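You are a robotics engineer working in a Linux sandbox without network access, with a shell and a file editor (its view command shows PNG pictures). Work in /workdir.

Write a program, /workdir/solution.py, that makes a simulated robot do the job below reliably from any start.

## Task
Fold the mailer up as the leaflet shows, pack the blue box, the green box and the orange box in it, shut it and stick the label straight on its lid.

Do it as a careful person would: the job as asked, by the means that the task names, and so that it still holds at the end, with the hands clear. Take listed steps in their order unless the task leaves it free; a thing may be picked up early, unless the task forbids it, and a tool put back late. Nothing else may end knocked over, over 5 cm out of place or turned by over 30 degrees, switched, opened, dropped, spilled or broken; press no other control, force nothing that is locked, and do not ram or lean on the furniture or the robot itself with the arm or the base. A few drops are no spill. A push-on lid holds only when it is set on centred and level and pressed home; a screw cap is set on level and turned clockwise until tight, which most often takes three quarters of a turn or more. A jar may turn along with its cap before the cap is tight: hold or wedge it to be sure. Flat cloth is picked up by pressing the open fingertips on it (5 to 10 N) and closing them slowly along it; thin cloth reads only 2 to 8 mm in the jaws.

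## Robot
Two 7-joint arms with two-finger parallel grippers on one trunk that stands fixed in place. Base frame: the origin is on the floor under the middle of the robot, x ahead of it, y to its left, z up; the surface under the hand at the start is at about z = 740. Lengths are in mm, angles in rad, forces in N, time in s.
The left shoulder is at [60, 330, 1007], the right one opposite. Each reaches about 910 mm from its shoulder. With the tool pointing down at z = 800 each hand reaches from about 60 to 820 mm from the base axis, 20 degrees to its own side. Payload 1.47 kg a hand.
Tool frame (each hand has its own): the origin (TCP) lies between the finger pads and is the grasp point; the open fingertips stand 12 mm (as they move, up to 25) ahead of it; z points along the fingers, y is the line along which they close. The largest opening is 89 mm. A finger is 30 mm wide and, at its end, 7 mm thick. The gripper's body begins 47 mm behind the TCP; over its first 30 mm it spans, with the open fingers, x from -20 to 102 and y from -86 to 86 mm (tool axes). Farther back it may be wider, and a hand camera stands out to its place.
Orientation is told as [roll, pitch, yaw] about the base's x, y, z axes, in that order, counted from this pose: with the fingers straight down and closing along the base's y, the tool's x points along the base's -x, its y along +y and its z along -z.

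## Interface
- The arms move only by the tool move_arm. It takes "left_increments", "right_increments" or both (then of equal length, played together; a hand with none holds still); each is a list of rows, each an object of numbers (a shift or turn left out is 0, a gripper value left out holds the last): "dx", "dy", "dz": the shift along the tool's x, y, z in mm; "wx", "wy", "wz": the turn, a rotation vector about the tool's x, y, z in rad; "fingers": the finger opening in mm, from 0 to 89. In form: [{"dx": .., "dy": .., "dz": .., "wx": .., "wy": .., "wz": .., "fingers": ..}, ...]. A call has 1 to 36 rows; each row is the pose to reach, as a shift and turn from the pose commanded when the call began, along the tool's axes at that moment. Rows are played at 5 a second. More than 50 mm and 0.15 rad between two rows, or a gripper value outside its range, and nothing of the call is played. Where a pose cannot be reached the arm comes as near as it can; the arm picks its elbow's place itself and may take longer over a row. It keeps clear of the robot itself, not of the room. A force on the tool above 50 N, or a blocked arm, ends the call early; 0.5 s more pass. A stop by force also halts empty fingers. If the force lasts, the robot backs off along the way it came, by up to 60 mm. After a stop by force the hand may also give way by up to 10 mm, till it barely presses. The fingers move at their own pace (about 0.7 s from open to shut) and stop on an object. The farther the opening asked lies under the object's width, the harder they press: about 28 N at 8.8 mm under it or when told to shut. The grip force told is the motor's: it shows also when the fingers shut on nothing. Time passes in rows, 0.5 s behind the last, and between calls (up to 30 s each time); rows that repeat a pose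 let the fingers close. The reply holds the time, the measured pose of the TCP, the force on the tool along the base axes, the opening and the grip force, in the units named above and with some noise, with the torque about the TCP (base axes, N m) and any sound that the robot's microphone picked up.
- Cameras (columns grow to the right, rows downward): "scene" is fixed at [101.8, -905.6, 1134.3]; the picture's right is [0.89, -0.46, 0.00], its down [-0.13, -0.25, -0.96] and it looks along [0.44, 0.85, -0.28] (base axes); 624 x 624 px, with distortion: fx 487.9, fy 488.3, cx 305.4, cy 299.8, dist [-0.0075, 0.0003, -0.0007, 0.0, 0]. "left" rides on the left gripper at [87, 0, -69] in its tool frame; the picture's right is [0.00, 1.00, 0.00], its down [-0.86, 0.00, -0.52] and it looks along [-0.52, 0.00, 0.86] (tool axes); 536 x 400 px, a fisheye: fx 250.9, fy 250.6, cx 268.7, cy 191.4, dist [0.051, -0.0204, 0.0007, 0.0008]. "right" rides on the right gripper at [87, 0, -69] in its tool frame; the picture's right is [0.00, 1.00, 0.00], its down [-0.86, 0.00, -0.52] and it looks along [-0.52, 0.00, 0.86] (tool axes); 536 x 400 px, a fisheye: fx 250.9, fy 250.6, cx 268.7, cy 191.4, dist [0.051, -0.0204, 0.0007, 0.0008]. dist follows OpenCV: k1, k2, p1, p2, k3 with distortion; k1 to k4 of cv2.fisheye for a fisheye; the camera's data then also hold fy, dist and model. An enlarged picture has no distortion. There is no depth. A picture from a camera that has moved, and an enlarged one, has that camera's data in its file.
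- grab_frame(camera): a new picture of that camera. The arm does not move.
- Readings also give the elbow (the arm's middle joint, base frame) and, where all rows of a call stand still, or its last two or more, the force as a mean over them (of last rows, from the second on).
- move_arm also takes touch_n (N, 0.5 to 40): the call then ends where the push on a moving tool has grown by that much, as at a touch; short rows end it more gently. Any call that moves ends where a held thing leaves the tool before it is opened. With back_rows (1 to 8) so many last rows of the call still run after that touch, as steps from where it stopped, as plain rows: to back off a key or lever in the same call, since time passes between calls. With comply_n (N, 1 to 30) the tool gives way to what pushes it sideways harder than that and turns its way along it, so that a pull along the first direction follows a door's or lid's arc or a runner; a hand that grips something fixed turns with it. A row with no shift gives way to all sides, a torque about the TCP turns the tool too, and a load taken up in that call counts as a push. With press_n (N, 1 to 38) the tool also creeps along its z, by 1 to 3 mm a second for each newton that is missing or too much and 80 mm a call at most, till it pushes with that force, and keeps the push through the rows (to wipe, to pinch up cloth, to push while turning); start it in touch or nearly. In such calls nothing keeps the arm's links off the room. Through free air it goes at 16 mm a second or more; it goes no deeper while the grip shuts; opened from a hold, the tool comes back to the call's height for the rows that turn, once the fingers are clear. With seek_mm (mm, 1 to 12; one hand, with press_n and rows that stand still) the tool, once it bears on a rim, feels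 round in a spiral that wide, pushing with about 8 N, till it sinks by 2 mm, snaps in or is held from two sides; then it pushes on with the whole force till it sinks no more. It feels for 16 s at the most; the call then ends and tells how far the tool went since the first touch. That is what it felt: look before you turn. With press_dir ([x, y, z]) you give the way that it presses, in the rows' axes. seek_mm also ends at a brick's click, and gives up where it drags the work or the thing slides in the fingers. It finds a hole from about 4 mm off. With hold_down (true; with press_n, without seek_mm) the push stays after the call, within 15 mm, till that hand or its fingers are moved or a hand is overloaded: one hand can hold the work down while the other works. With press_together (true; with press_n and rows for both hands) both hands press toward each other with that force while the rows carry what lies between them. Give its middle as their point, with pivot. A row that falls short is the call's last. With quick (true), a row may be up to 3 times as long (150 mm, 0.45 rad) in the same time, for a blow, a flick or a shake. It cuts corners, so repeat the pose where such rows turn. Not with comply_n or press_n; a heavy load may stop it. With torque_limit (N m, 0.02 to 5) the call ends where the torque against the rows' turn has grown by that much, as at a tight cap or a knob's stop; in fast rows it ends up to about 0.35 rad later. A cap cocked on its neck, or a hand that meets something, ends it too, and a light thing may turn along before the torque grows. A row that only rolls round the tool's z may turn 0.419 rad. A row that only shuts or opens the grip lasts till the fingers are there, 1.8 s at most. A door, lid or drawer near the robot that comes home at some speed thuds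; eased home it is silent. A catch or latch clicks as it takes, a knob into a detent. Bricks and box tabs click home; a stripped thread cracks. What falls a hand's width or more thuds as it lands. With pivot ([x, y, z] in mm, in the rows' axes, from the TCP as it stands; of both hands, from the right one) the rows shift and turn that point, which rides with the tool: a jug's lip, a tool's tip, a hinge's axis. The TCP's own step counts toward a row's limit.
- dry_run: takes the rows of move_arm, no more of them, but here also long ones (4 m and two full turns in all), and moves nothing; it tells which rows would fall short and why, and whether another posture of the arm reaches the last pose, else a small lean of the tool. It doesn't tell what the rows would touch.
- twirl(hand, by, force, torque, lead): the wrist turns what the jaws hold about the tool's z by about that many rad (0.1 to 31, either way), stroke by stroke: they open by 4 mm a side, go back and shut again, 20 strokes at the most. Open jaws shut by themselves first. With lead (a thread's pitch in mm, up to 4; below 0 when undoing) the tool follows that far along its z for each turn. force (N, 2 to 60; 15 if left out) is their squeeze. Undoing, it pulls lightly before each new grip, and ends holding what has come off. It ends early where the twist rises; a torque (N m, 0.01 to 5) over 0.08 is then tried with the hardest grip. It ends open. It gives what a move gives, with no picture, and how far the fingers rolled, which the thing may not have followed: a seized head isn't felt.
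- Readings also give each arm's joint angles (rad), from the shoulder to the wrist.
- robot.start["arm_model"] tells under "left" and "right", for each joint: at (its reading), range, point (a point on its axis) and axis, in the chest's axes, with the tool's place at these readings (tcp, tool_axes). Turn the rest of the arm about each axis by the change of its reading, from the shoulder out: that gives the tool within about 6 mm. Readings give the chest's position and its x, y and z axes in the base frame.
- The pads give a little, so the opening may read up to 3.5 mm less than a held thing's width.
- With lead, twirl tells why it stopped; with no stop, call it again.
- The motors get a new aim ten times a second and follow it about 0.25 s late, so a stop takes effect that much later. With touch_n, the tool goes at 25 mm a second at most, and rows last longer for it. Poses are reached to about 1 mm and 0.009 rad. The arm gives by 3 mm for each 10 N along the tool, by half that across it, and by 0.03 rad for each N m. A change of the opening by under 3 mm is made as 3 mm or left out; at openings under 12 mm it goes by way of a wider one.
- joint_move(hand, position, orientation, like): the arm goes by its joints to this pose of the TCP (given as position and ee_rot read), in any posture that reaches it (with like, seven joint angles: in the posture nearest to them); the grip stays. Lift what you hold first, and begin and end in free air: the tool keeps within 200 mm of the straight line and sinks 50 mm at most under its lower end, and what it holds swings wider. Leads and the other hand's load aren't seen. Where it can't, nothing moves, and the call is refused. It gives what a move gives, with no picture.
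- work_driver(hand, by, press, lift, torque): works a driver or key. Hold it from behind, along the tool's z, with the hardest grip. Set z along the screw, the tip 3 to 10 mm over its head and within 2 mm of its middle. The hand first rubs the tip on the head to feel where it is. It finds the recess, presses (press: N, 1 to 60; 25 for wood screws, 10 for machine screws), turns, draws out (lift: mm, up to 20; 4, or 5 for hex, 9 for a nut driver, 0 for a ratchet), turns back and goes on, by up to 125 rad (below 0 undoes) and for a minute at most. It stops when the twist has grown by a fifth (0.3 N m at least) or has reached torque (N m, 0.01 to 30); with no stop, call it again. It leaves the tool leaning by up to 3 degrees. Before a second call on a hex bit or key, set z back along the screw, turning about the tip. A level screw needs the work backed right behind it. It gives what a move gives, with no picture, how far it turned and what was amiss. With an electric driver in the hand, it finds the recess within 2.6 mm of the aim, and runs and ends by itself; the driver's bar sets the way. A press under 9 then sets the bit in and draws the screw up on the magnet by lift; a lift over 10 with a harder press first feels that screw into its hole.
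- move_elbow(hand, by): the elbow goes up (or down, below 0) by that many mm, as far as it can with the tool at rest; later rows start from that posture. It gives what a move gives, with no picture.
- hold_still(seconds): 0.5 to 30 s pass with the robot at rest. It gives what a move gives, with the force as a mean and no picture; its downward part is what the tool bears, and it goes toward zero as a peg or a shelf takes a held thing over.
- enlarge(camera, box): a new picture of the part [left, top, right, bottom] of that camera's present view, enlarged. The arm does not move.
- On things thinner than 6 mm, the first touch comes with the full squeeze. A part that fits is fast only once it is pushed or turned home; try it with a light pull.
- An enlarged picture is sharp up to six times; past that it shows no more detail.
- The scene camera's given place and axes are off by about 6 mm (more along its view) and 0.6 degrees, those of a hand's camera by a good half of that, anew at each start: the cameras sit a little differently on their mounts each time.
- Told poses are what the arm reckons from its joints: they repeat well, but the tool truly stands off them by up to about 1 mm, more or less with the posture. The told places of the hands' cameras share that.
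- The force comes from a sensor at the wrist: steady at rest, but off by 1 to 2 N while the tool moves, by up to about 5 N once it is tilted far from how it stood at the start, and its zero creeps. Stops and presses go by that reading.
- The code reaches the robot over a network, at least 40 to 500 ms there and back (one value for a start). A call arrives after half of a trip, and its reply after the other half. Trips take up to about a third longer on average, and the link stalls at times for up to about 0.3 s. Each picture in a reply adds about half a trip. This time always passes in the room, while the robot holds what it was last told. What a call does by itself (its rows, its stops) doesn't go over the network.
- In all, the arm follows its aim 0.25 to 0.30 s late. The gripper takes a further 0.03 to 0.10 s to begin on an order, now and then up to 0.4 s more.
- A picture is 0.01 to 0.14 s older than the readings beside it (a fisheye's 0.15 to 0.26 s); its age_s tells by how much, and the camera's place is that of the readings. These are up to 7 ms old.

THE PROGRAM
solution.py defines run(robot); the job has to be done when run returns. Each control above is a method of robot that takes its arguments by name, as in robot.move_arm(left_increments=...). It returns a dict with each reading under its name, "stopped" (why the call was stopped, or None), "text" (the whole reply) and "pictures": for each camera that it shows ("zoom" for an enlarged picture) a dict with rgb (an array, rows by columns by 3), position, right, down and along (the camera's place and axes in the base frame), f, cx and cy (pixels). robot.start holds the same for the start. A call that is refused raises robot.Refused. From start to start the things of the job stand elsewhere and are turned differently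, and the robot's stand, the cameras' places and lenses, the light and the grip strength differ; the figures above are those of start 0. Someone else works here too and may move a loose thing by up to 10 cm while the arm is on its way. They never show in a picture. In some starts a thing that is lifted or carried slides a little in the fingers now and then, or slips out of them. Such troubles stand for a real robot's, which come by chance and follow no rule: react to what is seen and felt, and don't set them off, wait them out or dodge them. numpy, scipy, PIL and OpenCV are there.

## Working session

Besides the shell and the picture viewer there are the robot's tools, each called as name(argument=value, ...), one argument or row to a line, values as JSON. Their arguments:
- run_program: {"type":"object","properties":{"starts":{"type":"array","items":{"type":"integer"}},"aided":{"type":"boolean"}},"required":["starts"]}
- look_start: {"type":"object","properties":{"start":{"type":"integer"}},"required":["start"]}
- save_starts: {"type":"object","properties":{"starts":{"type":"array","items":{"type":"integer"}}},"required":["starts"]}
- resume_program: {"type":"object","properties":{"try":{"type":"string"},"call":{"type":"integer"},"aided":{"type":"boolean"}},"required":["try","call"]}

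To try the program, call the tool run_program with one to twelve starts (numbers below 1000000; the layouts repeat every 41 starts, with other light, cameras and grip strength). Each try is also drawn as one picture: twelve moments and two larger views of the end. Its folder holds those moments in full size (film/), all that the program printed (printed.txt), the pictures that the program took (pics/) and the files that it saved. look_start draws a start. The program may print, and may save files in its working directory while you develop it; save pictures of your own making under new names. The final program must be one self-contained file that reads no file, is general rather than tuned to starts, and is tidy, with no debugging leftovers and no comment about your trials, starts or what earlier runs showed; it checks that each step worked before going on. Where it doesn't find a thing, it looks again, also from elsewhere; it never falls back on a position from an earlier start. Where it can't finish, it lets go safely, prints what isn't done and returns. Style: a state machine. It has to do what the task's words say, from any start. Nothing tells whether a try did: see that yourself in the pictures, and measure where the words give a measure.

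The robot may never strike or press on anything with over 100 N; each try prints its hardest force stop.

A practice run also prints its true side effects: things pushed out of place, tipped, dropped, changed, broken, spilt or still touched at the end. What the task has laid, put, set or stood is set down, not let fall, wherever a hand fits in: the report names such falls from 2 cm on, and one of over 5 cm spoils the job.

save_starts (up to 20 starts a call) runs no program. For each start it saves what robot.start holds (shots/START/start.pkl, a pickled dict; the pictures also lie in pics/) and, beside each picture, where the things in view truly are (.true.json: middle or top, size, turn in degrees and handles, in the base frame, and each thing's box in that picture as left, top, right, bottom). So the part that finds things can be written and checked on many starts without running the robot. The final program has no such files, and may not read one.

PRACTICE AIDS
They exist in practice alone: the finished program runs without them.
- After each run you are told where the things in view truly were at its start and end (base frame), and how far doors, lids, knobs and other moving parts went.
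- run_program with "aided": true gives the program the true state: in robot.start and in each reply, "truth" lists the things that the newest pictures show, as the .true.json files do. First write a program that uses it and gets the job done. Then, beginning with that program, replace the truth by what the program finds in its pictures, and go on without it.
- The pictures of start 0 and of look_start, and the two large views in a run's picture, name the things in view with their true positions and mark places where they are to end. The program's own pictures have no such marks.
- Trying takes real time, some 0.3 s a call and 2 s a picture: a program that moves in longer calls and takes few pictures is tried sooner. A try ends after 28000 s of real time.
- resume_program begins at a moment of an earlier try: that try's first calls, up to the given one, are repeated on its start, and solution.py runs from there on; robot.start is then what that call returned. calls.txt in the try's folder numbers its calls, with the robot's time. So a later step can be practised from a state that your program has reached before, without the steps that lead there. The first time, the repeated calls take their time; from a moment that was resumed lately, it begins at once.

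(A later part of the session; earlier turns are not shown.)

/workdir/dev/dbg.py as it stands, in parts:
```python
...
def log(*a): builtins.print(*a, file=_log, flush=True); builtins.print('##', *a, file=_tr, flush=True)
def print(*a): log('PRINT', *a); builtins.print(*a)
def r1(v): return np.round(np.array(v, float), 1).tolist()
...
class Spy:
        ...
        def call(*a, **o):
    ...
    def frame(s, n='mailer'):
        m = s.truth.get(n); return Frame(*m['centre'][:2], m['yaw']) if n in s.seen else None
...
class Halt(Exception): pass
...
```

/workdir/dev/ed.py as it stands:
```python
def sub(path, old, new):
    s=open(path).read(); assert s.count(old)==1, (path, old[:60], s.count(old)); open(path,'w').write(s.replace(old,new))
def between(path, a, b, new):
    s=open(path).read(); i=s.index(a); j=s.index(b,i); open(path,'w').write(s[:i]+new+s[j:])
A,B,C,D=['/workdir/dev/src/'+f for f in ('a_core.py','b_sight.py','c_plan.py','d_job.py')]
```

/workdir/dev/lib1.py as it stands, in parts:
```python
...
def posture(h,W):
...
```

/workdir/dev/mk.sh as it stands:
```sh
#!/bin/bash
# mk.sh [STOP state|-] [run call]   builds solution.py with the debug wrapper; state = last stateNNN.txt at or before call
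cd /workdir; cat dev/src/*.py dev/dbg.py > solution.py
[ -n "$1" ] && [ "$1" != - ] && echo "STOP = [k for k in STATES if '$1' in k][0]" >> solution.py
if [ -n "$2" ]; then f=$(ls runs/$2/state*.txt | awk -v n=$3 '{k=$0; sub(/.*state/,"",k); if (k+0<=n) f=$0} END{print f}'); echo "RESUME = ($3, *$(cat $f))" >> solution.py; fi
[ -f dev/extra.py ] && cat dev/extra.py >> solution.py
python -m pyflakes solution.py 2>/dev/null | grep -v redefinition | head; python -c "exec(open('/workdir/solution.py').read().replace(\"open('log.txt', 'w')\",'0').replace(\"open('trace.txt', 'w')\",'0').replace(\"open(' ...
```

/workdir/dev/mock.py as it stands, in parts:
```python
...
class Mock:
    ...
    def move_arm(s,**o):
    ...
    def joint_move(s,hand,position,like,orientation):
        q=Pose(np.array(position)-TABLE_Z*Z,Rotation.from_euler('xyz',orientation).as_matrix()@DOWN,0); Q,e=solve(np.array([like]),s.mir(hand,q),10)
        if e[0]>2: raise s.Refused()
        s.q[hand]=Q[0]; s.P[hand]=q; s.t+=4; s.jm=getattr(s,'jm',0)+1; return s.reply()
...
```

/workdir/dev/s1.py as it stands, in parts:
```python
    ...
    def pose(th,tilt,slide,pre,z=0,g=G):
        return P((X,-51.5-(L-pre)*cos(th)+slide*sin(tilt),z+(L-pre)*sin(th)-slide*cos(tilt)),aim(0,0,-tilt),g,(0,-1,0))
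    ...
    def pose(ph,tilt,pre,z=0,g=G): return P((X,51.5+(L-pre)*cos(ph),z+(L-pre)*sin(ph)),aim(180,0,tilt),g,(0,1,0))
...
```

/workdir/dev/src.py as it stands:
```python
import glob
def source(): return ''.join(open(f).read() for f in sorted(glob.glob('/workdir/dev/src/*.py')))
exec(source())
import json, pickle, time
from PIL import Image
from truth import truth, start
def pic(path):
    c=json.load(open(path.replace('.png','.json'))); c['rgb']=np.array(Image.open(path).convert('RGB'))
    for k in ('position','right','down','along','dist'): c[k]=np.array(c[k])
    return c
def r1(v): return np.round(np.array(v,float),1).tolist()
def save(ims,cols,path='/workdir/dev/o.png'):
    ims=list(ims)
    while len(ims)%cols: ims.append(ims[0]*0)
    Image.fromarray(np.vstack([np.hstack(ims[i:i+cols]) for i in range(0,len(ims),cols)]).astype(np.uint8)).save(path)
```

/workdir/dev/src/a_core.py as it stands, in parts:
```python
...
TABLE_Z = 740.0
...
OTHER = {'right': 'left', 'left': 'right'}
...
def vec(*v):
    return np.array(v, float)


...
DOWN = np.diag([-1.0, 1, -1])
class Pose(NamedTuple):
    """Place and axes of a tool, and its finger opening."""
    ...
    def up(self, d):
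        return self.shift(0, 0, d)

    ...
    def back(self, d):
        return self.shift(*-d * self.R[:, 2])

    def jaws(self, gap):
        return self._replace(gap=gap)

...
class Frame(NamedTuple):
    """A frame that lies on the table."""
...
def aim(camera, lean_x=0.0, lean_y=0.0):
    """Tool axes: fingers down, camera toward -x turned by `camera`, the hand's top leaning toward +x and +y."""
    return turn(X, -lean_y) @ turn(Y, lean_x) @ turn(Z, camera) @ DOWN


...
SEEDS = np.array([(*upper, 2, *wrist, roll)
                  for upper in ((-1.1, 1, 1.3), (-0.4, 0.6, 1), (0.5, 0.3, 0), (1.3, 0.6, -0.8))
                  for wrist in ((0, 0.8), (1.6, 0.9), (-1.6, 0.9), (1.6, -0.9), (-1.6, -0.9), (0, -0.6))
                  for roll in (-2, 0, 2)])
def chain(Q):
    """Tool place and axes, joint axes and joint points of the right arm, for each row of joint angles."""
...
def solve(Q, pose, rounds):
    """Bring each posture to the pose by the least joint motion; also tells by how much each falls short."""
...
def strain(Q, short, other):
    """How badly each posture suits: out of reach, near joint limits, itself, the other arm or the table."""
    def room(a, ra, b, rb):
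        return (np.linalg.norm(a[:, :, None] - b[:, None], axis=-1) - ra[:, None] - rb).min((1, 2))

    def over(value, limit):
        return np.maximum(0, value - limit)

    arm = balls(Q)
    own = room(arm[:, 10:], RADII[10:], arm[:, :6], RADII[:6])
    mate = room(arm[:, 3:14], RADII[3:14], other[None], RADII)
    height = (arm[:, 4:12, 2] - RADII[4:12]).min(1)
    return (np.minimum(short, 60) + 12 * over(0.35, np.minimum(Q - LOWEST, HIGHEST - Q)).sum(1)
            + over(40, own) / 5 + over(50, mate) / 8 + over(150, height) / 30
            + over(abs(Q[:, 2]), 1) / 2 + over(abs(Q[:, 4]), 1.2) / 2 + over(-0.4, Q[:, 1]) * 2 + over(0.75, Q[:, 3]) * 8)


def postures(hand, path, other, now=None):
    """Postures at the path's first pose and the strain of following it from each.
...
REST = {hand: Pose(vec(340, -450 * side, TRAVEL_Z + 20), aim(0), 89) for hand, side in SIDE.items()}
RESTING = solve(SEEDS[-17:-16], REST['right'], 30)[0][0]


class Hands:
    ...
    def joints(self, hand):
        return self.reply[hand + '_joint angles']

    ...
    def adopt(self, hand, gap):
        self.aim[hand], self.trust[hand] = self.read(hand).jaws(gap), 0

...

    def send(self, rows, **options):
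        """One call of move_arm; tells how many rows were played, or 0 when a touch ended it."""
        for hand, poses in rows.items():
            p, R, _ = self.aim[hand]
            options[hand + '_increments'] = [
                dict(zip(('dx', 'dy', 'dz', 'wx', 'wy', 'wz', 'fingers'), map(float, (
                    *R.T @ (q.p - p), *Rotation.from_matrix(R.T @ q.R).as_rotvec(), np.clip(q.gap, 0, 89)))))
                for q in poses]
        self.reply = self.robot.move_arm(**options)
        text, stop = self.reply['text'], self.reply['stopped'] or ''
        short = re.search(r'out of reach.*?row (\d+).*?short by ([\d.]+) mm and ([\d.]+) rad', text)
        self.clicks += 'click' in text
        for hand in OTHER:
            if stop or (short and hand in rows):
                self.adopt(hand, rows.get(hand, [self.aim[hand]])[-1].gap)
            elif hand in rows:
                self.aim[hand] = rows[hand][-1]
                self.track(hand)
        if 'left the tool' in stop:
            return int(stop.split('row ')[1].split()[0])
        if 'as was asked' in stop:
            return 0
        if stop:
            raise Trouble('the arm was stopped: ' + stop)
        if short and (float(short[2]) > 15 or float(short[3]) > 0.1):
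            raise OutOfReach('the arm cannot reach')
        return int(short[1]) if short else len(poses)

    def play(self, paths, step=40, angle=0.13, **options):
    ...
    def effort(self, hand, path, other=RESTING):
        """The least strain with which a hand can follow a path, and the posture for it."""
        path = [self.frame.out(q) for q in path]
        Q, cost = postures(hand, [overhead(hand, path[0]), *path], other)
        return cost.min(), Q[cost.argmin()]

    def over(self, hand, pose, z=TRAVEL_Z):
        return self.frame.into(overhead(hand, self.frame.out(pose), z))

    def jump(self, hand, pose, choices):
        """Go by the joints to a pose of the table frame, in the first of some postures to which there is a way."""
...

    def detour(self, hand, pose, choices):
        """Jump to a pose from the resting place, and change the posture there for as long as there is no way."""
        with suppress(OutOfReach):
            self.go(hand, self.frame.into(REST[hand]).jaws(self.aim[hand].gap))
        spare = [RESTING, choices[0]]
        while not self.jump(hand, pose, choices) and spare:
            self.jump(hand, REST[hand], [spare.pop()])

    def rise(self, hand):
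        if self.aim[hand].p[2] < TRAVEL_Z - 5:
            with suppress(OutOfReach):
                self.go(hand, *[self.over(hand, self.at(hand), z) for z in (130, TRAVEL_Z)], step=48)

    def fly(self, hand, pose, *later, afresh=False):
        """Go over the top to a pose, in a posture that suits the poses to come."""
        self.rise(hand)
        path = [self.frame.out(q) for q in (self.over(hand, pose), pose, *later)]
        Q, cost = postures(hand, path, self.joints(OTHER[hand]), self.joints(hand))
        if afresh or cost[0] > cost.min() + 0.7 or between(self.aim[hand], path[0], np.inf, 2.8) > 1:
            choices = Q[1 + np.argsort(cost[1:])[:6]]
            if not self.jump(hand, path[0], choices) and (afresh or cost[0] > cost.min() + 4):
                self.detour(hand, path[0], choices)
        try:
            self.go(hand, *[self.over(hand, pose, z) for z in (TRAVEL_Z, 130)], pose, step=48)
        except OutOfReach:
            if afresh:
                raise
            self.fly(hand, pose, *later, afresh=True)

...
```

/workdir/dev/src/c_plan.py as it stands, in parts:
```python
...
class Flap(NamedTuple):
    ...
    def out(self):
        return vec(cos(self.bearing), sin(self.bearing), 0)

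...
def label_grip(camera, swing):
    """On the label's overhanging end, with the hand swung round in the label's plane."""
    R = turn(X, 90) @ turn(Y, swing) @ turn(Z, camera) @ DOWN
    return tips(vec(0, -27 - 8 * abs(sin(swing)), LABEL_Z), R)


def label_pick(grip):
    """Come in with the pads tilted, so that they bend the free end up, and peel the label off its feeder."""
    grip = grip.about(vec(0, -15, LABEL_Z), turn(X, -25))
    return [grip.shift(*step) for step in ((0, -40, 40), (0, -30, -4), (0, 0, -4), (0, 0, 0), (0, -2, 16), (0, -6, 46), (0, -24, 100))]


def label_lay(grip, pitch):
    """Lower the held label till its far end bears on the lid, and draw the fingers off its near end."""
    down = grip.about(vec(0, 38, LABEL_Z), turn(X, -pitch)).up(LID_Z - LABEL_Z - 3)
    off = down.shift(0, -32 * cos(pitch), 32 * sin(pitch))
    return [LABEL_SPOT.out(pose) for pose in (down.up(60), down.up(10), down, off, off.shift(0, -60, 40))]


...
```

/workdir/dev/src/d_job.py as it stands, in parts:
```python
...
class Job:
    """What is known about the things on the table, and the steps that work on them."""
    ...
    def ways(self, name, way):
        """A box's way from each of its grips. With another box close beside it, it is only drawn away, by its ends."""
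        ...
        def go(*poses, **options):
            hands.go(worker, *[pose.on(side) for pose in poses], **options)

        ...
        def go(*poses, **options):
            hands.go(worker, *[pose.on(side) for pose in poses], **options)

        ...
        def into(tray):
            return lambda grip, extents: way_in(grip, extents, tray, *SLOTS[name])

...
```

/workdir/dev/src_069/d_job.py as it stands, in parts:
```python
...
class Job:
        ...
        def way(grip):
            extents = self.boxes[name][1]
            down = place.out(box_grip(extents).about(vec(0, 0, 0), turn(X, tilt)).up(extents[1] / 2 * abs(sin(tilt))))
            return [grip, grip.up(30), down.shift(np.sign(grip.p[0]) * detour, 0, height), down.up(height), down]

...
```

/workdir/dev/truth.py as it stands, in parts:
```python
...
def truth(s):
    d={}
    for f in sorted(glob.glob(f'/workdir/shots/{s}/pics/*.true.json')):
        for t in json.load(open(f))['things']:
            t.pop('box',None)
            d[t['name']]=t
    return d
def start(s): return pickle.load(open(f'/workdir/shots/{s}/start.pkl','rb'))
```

```bash
cd /workdir && cat > dev/extra.py <<'EOF'

def EXPERIMENT(job):
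    H = job.hands; swing, grip, pitch = job.label_hold
    lay = label_lay(grip, pitch)
    path = [H.frame.out(q) for q in (H.over('right', lay[0]), *lay)]
    Q, cost = postures('right', path, H.joints('left'), H.joints('right'))
    log('now', r1(H.joints('right')), 'led', r1(Q[0]), r1(cost[0]), 'best', r1(Q[cost.argmin()]), cost.min())
    def dry(poses):
        p, R, _ = H.aim['right']
        rows = [dict(zip(('dx', 'dy', 'dz', 'wx', 'wy', 'wz'), map(float, (*R.T @ (q.p - p), *Rotation.from_matrix(R.T @ q.R).as_rotvec())))) for q in poses]
        r = job.robot.dry_run(right_increments=rows); log('dry', list(r), r['text'][:700])
    def jm(pose, like=None):
        try:
            o = {} if like is None else dict(like=like.tolist())
            H.reply = job.robot.joint_move(hand='right', position=(pose.p + TABLE_Z * Z).tolist(), orientation=Rotation.from_matrix(pose.R @ DOWN).as_euler('xyz').tolist(), **o)
            H.adopt('right', 0); log('   ok ->', r1(H.joints('right'))); return True
        except job.robot.Refused as e:
            return False
    dry(path); dry([H.aim['right'].up(10)])
    H.go('right', H.frame.into(REST['right']).jaws(0))
    log('rest by rows', r1(H.joints('right')))
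    dry(path)
    q = np.array([H.joints('right')]); way = []
    for k in np.linspace(1, 0, 8):
        p, R, _, _ = chain(q * (1, 1, 1, 1, 1, k, 1)); way.append(H.frame.into(Pose(p[0], R[0], 0)))
    log('straight', r1(p[0]), r1(R[0][:, 2]))
    H.go('right', *way); log('  ->', r1(H.joints('right')))
    log('rest like'); ok = jm(REST['right'], RESTING)
    if not ok: log('rest any'); jm(REST['right'])
    dry(path)
    log('lay'); jm(path[0], Q[cost.argmin()]); dry(path)
    raise Halt()
EOF
dev/mk.sh - 074_start1043 608
```

```text
(no output)
```

resume_program(
  try="074_start1043",
  call=608,
  aided=true,
)

```text
start 1043: the program ran to its end; ended at 1353 s after 10 calls; force stops 0; side effects: sp label is still touched; picture: runs/075_start1043/film.png
truly, at the start (base frame, mm): mailer middle [584.0, 103.0, 741.0], turned -35.0 degrees; blue box middle [330.0, 299.0, 748.0], turned 40.0 degrees; mailer inside top [587.0, 106.0, 743.0], turned -35.0 degrees; green box middle [336.0, 450.0, 748.0], turned 2.0 degrees; orange box middle [502.0, 333.0, 748.0], turned -48.0 degrees; label middle [550.0, -299.0, 800.0], turned -101.0 degrees; mailer left inner wall middle [415.0, 220.0, 741.0], turned to -0.0 degrees (shut 90.0, open 0.0); mailer left wall top middle [446.0, 199.0, 741.0], turned to -0.0 degrees (shut 90.0, open 0.0); mailer left back ear middle [541.0, 237.0, 741.0], turned to 0.0 degrees (shut 90.0, open 0.0); mailer left outer wall middle [478.0, 176.0, 741.0], turned to -0.0 degrees (shut 90.0, open 0.0); mailer left lid wing middle [593.0, 305.0, 741.0], turned to 0.0 degrees (shut 90.0, open 0.0); mailer left front ear middle [443.0, 97.0, 741.0], turned to -0.0 degrees (shut 90.0, open 0.0); mailer front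 wall middle [535.0, 32.0, 741.0], turned to 0.0 degrees (shut 90.0, open 0.0); mailer back wall middle [634.0, 174.0, 741.0], turned to -0.0 degrees (shut 90.0, open 0.0); mailer lid middle [683.0, 245.0, 741.0], turned to -0.0 degrees (shut 90.0, open 0.0); mailer right front ear middle [628.0, -32.0, 741.0], turned to -0.0 degrees (shut 90.0, open 0.0)
truly, at the end (base frame, mm): mailer middle [459.0, 28.0, 741.0], turned -89.0 degrees; blue box middle [467.0, -23.0, 751.0], turned -179.0 degrees; mailer inside top [463.0, 28.0, 743.0], turned -89.0 degrees; green box middle [466.0, 78.0, 751.0], turned 1.0 degrees; orange box middle [469.0, 29.0, 751.0], turned -180.0 degrees; label middle [339.0, -450.0, 1029.0], turned 0.0 degrees; label feeder middle [597.0, -308.0, 775.0], turned -101.0 degrees; mailer left wall top middle [459.0, 118.0, 813.0], turned to 85.2 degrees (shut 90.0, open 0.0)
truly, parts that move: mailer left inner wall turns from 90 (shut) to 0 (open) degrees: -0 at the start, -0 to 109.9 on the way, 94.2 at the end; mailer left wall top turns from 90 (shut) to 0 (open) degrees: -0 at the start, -0 to 87.6 on the way, 85.2 at the end; mailer left back ear turns from 90 (shut) to 0 (open) degrees: 0 at the start, 0 to 167.4 on the way, 89.5 at the end; mailer left outer wall turns from 90 (shut) to 0 (open) degrees: -0 at the start, -0 to 90.3 on the way, 89.6 at the end; mailer left lid wing turns from 90 (shut) to 0 (open) degrees: 0 at the start, 0 to 170 on the way, 96.6 at the end; mailer left front ear turns from 90 (shut) to 0 (open) degrees: -0 at the start, -6.1 to 157.6 on the way, 89.5 at the end; mailer front wall turns from 90 (shut) to 0 (open) degrees: 0 at the start, 0 to 138 on the way, 89.3 at the end; mailer back wall turns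 from 90 (shut) to 0 (open) degrees: -0 at the start, -0.1 to 91.1 on the way, 91 at the end
```

```bash
cd /workdir && cut -c1-900 runs/075_start1043/log.txt
```

```text
now [-0.5, -0.8, 0.4, 2.7, -1.8, -0.1, 0.5] led [-1.0, -1.5, 1.0, 2.1, -2.0, -0.9, 1.6] 4.9 best [1.9, -0.4, -0.7, 2.4, -1.5, 1.2, 0.4] 0.26172306333263246
dry ['stopped', 'text', 'every row is in reach', 'truth', 'pictures'] every row is in reach
dry ['stopped', 'text', 'every row is in reach', 'truth', 'pictures'] every row is in reach
rest by rows [-1.3, -0.1, 0.8, 1.8, -3.1, -1.4, -0.5]
dry ['stopped', 'text', 'right hand would fall short', 'truth', 'pictures'] right hand would fall short: row 1, 2, 3, 4, 5, 6 (row 1: the arm would meet the robot's body; short by 43.0 mm and 0.175 rad; another posture of the arm reaches the last pose)
straight [609.6, -600.6, 473.2] [0.9, -0.5, -0.2]
  -> [-1.0, -0.1, 0.5, 1.8, -2.9, 0.0, -0.7]
rest like
  REFUSED #613 joint_move it found no way there; nothing moved
rest any
   ok -> [-2.0, -0.4, 1.2, 1.8, -2.7, -1.5, -0.9]
dry ['stopped', 'text', 'right hand would fall short', 'truth', 'pictures'] right hand would fall short: row 1, 2, 3, 4, 5, 6 (row 1: the arm would meet the robot's body; short by 46.0 mm and 0.175 rad; another posture of the arm reaches the last pose)
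lay
  REFUSED #615 joint_move it found no way there; nothing moved
dry ['stopped', 'text', 'right hand would fall short', 'truth', 'pictures'] right hand would fall short: row 1, 2, 3, 4, 5, 6 (row 1: the arm would meet the robot's body; short by 46.0 mm and 0.175 rad; another posture of the arm reaches the last pose)
END t1352 #616 {'blue': [51, 7, 11, -90], 'green': [-50, 8, 11, 90], 'orange': [-1, 10, 11, -91], 'label': [476, -128, 289, 89]}
```

```bash
cd /workdir/dev && rm extra.py && python - <<'EOF'
from ed import *
between(A, '''    def send(self, rows, **options):''', '''        self.reply = self.robot.move_arm(**options)''', '''    def increments(self, rows):
        """Each hand's poses of the table frame as rows of a call."""
        def row(start, pose):
            shift, swing = start.R.T @ (pose.p - start.p), Rotation.from_matrix(start.R.T @ pose.R).as_rotvec()
            return dict(zip(ROW_KEYS, map(float, (*shift, *swing, np.clip(pose.gap, 0, 89)))))

        return {hand + '_increments': [row(self.aim[hand], pose) for pose in poses] for hand, poses in rows.items()}

    def follows(self, hand, path):
        """Whether rows would lead a hand along a path from its present posture."""
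        rows = self.increments({hand: [self.frame.out(pose) for pose in path[::len(path) // 36 + 1]]})
        with suppress(self.robot.Refused):
            return 'every row is in reach' in self.robot.dry_run(**rows)['text']
        return False

    def send(self, rows, **options):
        """One call of move_arm; tells how many rows were played, or 0 when a touch ended it."""
''')
sub(A, "self.reply = self.robot.move_arm(**options)", "self.reply = self.robot.move_arm(**self.increments(rows), **options)")
sub(A, "        return int(short[1]) if short else len(poses)\n", "        return int(short[1]) if short else max(map(len, rows.values()))\n")
sub(A, "RESTING = solve(SEEDS[-17:-16], REST['right'], 30)[0][0]\n", "RESTING = solve(SEEDS[-17:-16], REST['right'], 30)[0][0]\nROW_KEYS = ('dx', 'dy', 'dz', 'wx', 'wy', 'wz', 'fingers')\n")
between(A, "    def detour(self", "    def rise(self", '''    def detour(self, hand, pose, choices):
        """Jump to a pose from the resting place, trying several postures there."""
        for like in (RESTING, choices[0], RESTING):
            if not self.jump(hand, REST[hand], [like]):
                with suppress(OutOfReach):
                    self.go(hand, self.frame.into(REST[hand]).jaws(self.aim[hand].gap))
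            if self.jump(hand, pose, choices):
                return

''')
between(A, "        path = [self.frame.out(q) for q in (self.over(hand, pose), pose, *later)]", "        try:\n            self.go(hand, *[self.over", '''        path = [self.over(hand, pose), pose, *later]
        top = self.frame.out(path[0])
        Q, cost = postures(hand, [self.frame.out(q) for q in path], self.joints(OTHER[hand]), self.joints(hand))
        if afresh or cost[0] > cost.min() + 0.7 or between(self.aim[hand], top, np.inf, 2.8) > 1:
            choices = Q[1 + np.argsort(cost[1:])[:6]]
            if not self.jump(hand, top, choices) and (afresh or not self.follows(hand, path)):
                self.detour(hand, top, choices)
''')
sub(A, '''            + over(abs(Q[:, 2]), 1) / 2 + over(abs(Q[:, 4]), 1.2) / 2 + over(-0.4, Q[:, 1]) * 2 + over(0.75, Q[:, 3]) * 8)''',
'''            + over(abs(Q[:, 2]), 1) / 2 + over(abs(Q[:, 4]), 1.2) / 2
            + over(-0.4, Q[:, 1]) * 2 + over(0.75, Q[:, 3]) * 8 + over(0.3, Q[:, 5]) * 3)''')
EOF
cat > u3.py <<'EOF'
from src import *
import sys
from multiprocessing import Pool
class R: start={h+k:v for h in OTHER for k,v in (('_position',vec(0,0,0)),('_ee_rot',vec(0,0,0)),('_finger_gap',0))}
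def one(n):
    t=truth(n); F=lambda k:Frame(*t[k]['centre'][:2],t[k]['yaw'])
    job=Job(R); hands=job.hands; job.mailer=hands.frame=Frame(460,30,-90); job.label=F('label'); ways=[]
    for camera, swing in itertools.product((0, 180), (0, 25, -25, 45, -45, 60, 70)):
        grip, pitch = label_grip(camera, swing), np.interp(abs(swing), (25, 45, 70), (25, 30, 45))
        pick, lay = [job.mailer.into(job.label.out(pose)) for pose in label_pick(grip)], label_lay(grip, pitch)
        wrist = np.array([pick[1].back(distance).p for distance in range(0, 260, 20)])
        if (abs(wrist[:, :2]) - (95, 55)).max(1).min() > 65:
            onward = [hands.over('right', pick[-1]), hands.over('right', lay[0]), *lay]
            for k,(path, extra) in enumerate(((pick + onward, 0), (pick, 2 + hands.effort('right', lay)[0]))):
                c,q=hands.effort('right', path)
                ways.append((c + extra + max(swing, -2 * swing) / 30,camera,swing,'CJ'[k],q))
    ways.sort(key=lambda w:w[0])
    return '%2d %s '%(n,np.round(job.label).astype(int).tolist())+' '.join('%.1f:%d/%d%s'%w[:4] for w in ways[:4])+' '+str(r1(ways[0][4]))
if __name__=='__main__':
    with Pool(2) as p:
        for x in p.imap(one,range(40)): print(x,flush=True)
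EOF
OMP_NUM_THREADS=1 python u3.py
```

```text
 0 [330, -302, -73] 3.2:180/70C 3.6:180/60C 5.0:180/60J 5.7:180/70J [-0.5, -0.3, -0.5, 2.5, 0.7, 2.1, -0.5]
 1 [446, -440, -70] 3.1:180/60C 3.2:180/70C 3.5:180/25J 3.5:0/25J [-0.2, 0.4, -1.0, 1.9, 0.9, 2.3, -0.7]
 2 [483, -234, -122] 0.3:0/0C 0.6:180/0C 2.5:0/0J 3.1:180/0J [0.8, -0.5, 0.1, 2.6, -1.2, 1.3, 0.4]
 3 [566, -365, -68] 2.9:180/60C 3.2:180/0J 3.4:180/70C 3.6:180/25J [0.1, 0.6, -1.1, 1.8, 1.3, 2.3, -0.5]
 4 [445, -289, -123] 1.7:0/0C 1.7:0/-25C 1.8:180/0C 2.8:180/-25C [1.1, -0.8, -0.1, 2.8, -1.2, 1.5, 0.4]
 5 [476, -427, -60] 2.7:0/0J 2.9:180/60C 2.9:180/0J 3.2:180/70C [-1.4, -0.6, 0.3, 2.6, 1.3, 1.5, 2.7]
 6 [359, -365, -116] 3.2:0/-45C 4.5:0/-25C 5.1:180/-45C 5.2:0/-45J [0.9, -0.5, 0.1, 2.6, -0.8, 2.0, 0.5]
 7 [525, -218, -110] 0.5:0/0C 2.0:180/0C 2.7:0/0J 3.5:0/25C [0.6, -0.6, 0.1, 2.7, -1.3, 0.9, 0.3]
 8 [493, -439, -75] 3.1:180/60C 3.3:180/70C 3.6:180/25J 3.7:0/25J [-0.1, 0.3, -0.9, 1.9, 1.1, 2.2, -0.5]
 9 [600, -429, -125] 0.5:0/0C 1.8:0/-25C 2.1:180/0C 2.8:0/0J [0.4, -0.5, -0.3, 2.6, -1.6, 0.7, 0.3]
10 [436, -304, -122] 1.7:0/-25C 2.8:180/-25C 2.8:0/0C 2.9:180/0C [1.0, -0.4, -0.0, 2.5, -1.0, 1.8, 0.5]
11 [434, -390, -90] 3.1:180/60C 3.2:180/70C 5.0:180/60J 5.7:180/70J [-0.1, -0.5, -0.9, 2.5, 0.8, 1.6, -0.2]
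12 [474, -331, -63] 2.9:180/60C 3.2:180/70C 3.7:180/25J 3.9:0/25J [0.3, 0.3, -1.2, 2.0, 1.0, 2.2, -0.6]
13 [464, -349, -117] 2.0:0/-25C 3.1:180/-25C 4.0:0/-25J 4.7:180/70C [0.8, -0.6, 0.0, 2.6, -1.1, 1.5, 0.3]
14 [384, -440, -90] 3.2:180/70C 3.5:180/60C 5.0:180/60J 5.7:180/70J [-0.3, -0.0, -0.9, 2.2, 0.8, 2.1, -0.5]
15 [540, -253, -108] 0.7:0/0C 2.9:0/0J 3.0:180/0C 3.3:180/60C [0.5, -0.7, 0.1, 2.7, -1.4, 0.7, 0.2]
16 [487, -250, -91] 3.0:180/60C 3.1:0/-45C 3.3:0/-25C 3.3:180/70C [0.2, -0.7, -0.6, 2.8, 1.1, 1.1, -0.1]
17 [445, -469, -99] 3.2:180/60C 3.3:180/70C 5.0:180/60J 5.7:180/70J [-0.2, -0.3, -0.9, 2.4, 0.9, 1.6, -0.3]
18 [550, -299, -101] 1.5:0/0C 2.0:0/-25C 3.0:180/60C 3.4:180/70C [0.1, -0.8, -0.0, 2.8, -1.6, 0.3, 0.1]
19 [458, -471, -103] 3.2:180/60C 3.3:180/70C 5.1:180/60J 5.5:0/-45C [-0.1, -0.5, -1.0, 2.5, 0.9, 1.5, -0.2]
20 [606, -277, -129] 1.5:0/25C 1.5:180/25C 3.2:180/60C 3.8:180/70C [0.4, -0.4, -0.1, 2.6, -1.8, 0.5, 0.6]
21 [290, -414, -105] 5.0:180/60J 5.4:180/70C 5.7:180/70J 7.7:180/60C [-1.4, -0.6, -0.4, 2.7, 0.7, 2.1, -0.4]
22 [486, -436, -90] 3.1:180/60C 3.3:180/70C 4.4:180/25J 5.0:0/25C [0.3, -0.2, -1.2, 2.3, 1.0, 1.7, -0.3]
23 [650, -397, -65] 3.0:180/0J 3.0:180/60C 3.4:0/0J 3.5:180/25J [-1.3, -0.4, 0.8, 2.4, 1.6, 1.0, -0.4]
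24 [268, -373, -120] 3.4:0/-45C 5.4:0/-45J 9.3:0/-25C 11.3:0/-25J [1.5, -0.6, -0.1, 2.6, -0.6, 2.3, 0.8]
25 [550, -260, -87] 2.3:0/-25C 3.1:180/60C 3.5:180/70C 4.1:0/0C [0.5, -0.7, 0.0, 2.7, -1.5, 0.8, 0.1]
26 [380, -357, -92] 3.2:180/70C 4.3:180/60C 5.0:180/60J 5.7:180/70J [-0.3, -0.5, -0.8, 2.6, 0.8, 1.8, -0.3]
27 [254, -280, -107] 3.0:0/-45C 3.1:0/-25C 5.0:0/-45J 5.1:0/-25J [1.7, -0.4, -0.1, 2.5, -0.5, 2.3, 0.8]
28 [484, -440, -90] 3.1:180/60C 3.3:180/70C 4.3:180/25J 5.1:180/0C [0.3, -0.2, -1.3, 2.3, 1.0, 1.7, -0.3]
29 [365, -305, -93] 3.8:180/70C 4.2:0/-45C 5.5:180/60C 5.7:180/70J [-0.6, -0.6, -0.5, 2.8, 0.9, 1.8, -0.2]
30 [384, -340, -90] 3.2:180/70C 4.1:180/60C 5.0:180/60J 5.7:180/70J [-0.3, -0.5, -0.7, 2.6, 0.8, 1.8, -0.3]
31 [268, -369, -72] 3.2:180/70C 4.2:180/60C 5.0:180/60J 5.7:180/70J [-0.5, -0.2, -0.7, 2.3, 0.5, 2.3, -0.7]
32 [412, -359, -93] 3.2:180/70C 3.8:180/60C 5.0:180/60J 5.7:180/70J [-0.3, -0.4, -0.7, 2.5, 0.9, 1.8, -0.3]
33 [368, -401, -115] 3.4:0/-45C 5.1:180/-45C 5.4:180/70C 5.4:0/-45J [1.0, -0.6, -0.1, 2.7, -0.9, 2.0, 0.4]
34 [390, -419, -123] 3.1:0/-45C 4.2:0/-25C 4.2:180/-25C 4.7:180/-45C [0.7, -0.5, 0.0, 2.6, -0.9, 1.9, 0.4]
35 [617, -434, -63] 2.8:0/0J 2.9:180/0J 2.9:180/60C 3.5:180/25J [-1.5, -0.4, 0.8, 2.4, 1.5, 1.2, 2.7]
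36 [520, -445, -108] 3.1:180/60C 3.2:0/-45C 3.3:0/-25C 3.4:180/70C [-0.1, -0.5, -0.8, 2.5, 1.1, 1.3, -0.2]
37 [567, -165, -94] 0.6:0/0C 2.4:180/0C 2.8:0/0J 3.1:180/60C [0.7, -0.5, -0.1, 2.6, -1.6, 0.6, 0.3]
38 [422, -353, -124] 1.9:0/-25C 2.8:180/-25C 3.9:0/-25J 4.7:180/-25J [0.8, -0.5, 0.1, 2.6, -1.0, 1.7, 0.4]
39 [528, -329, -76] 3.0:180/60C 3.4:180/70C 4.0:180/25J 4.9:0/-25C [0.7, 0.1, -1.5, 2.2, 1.1, 1.9, -0.4]
```

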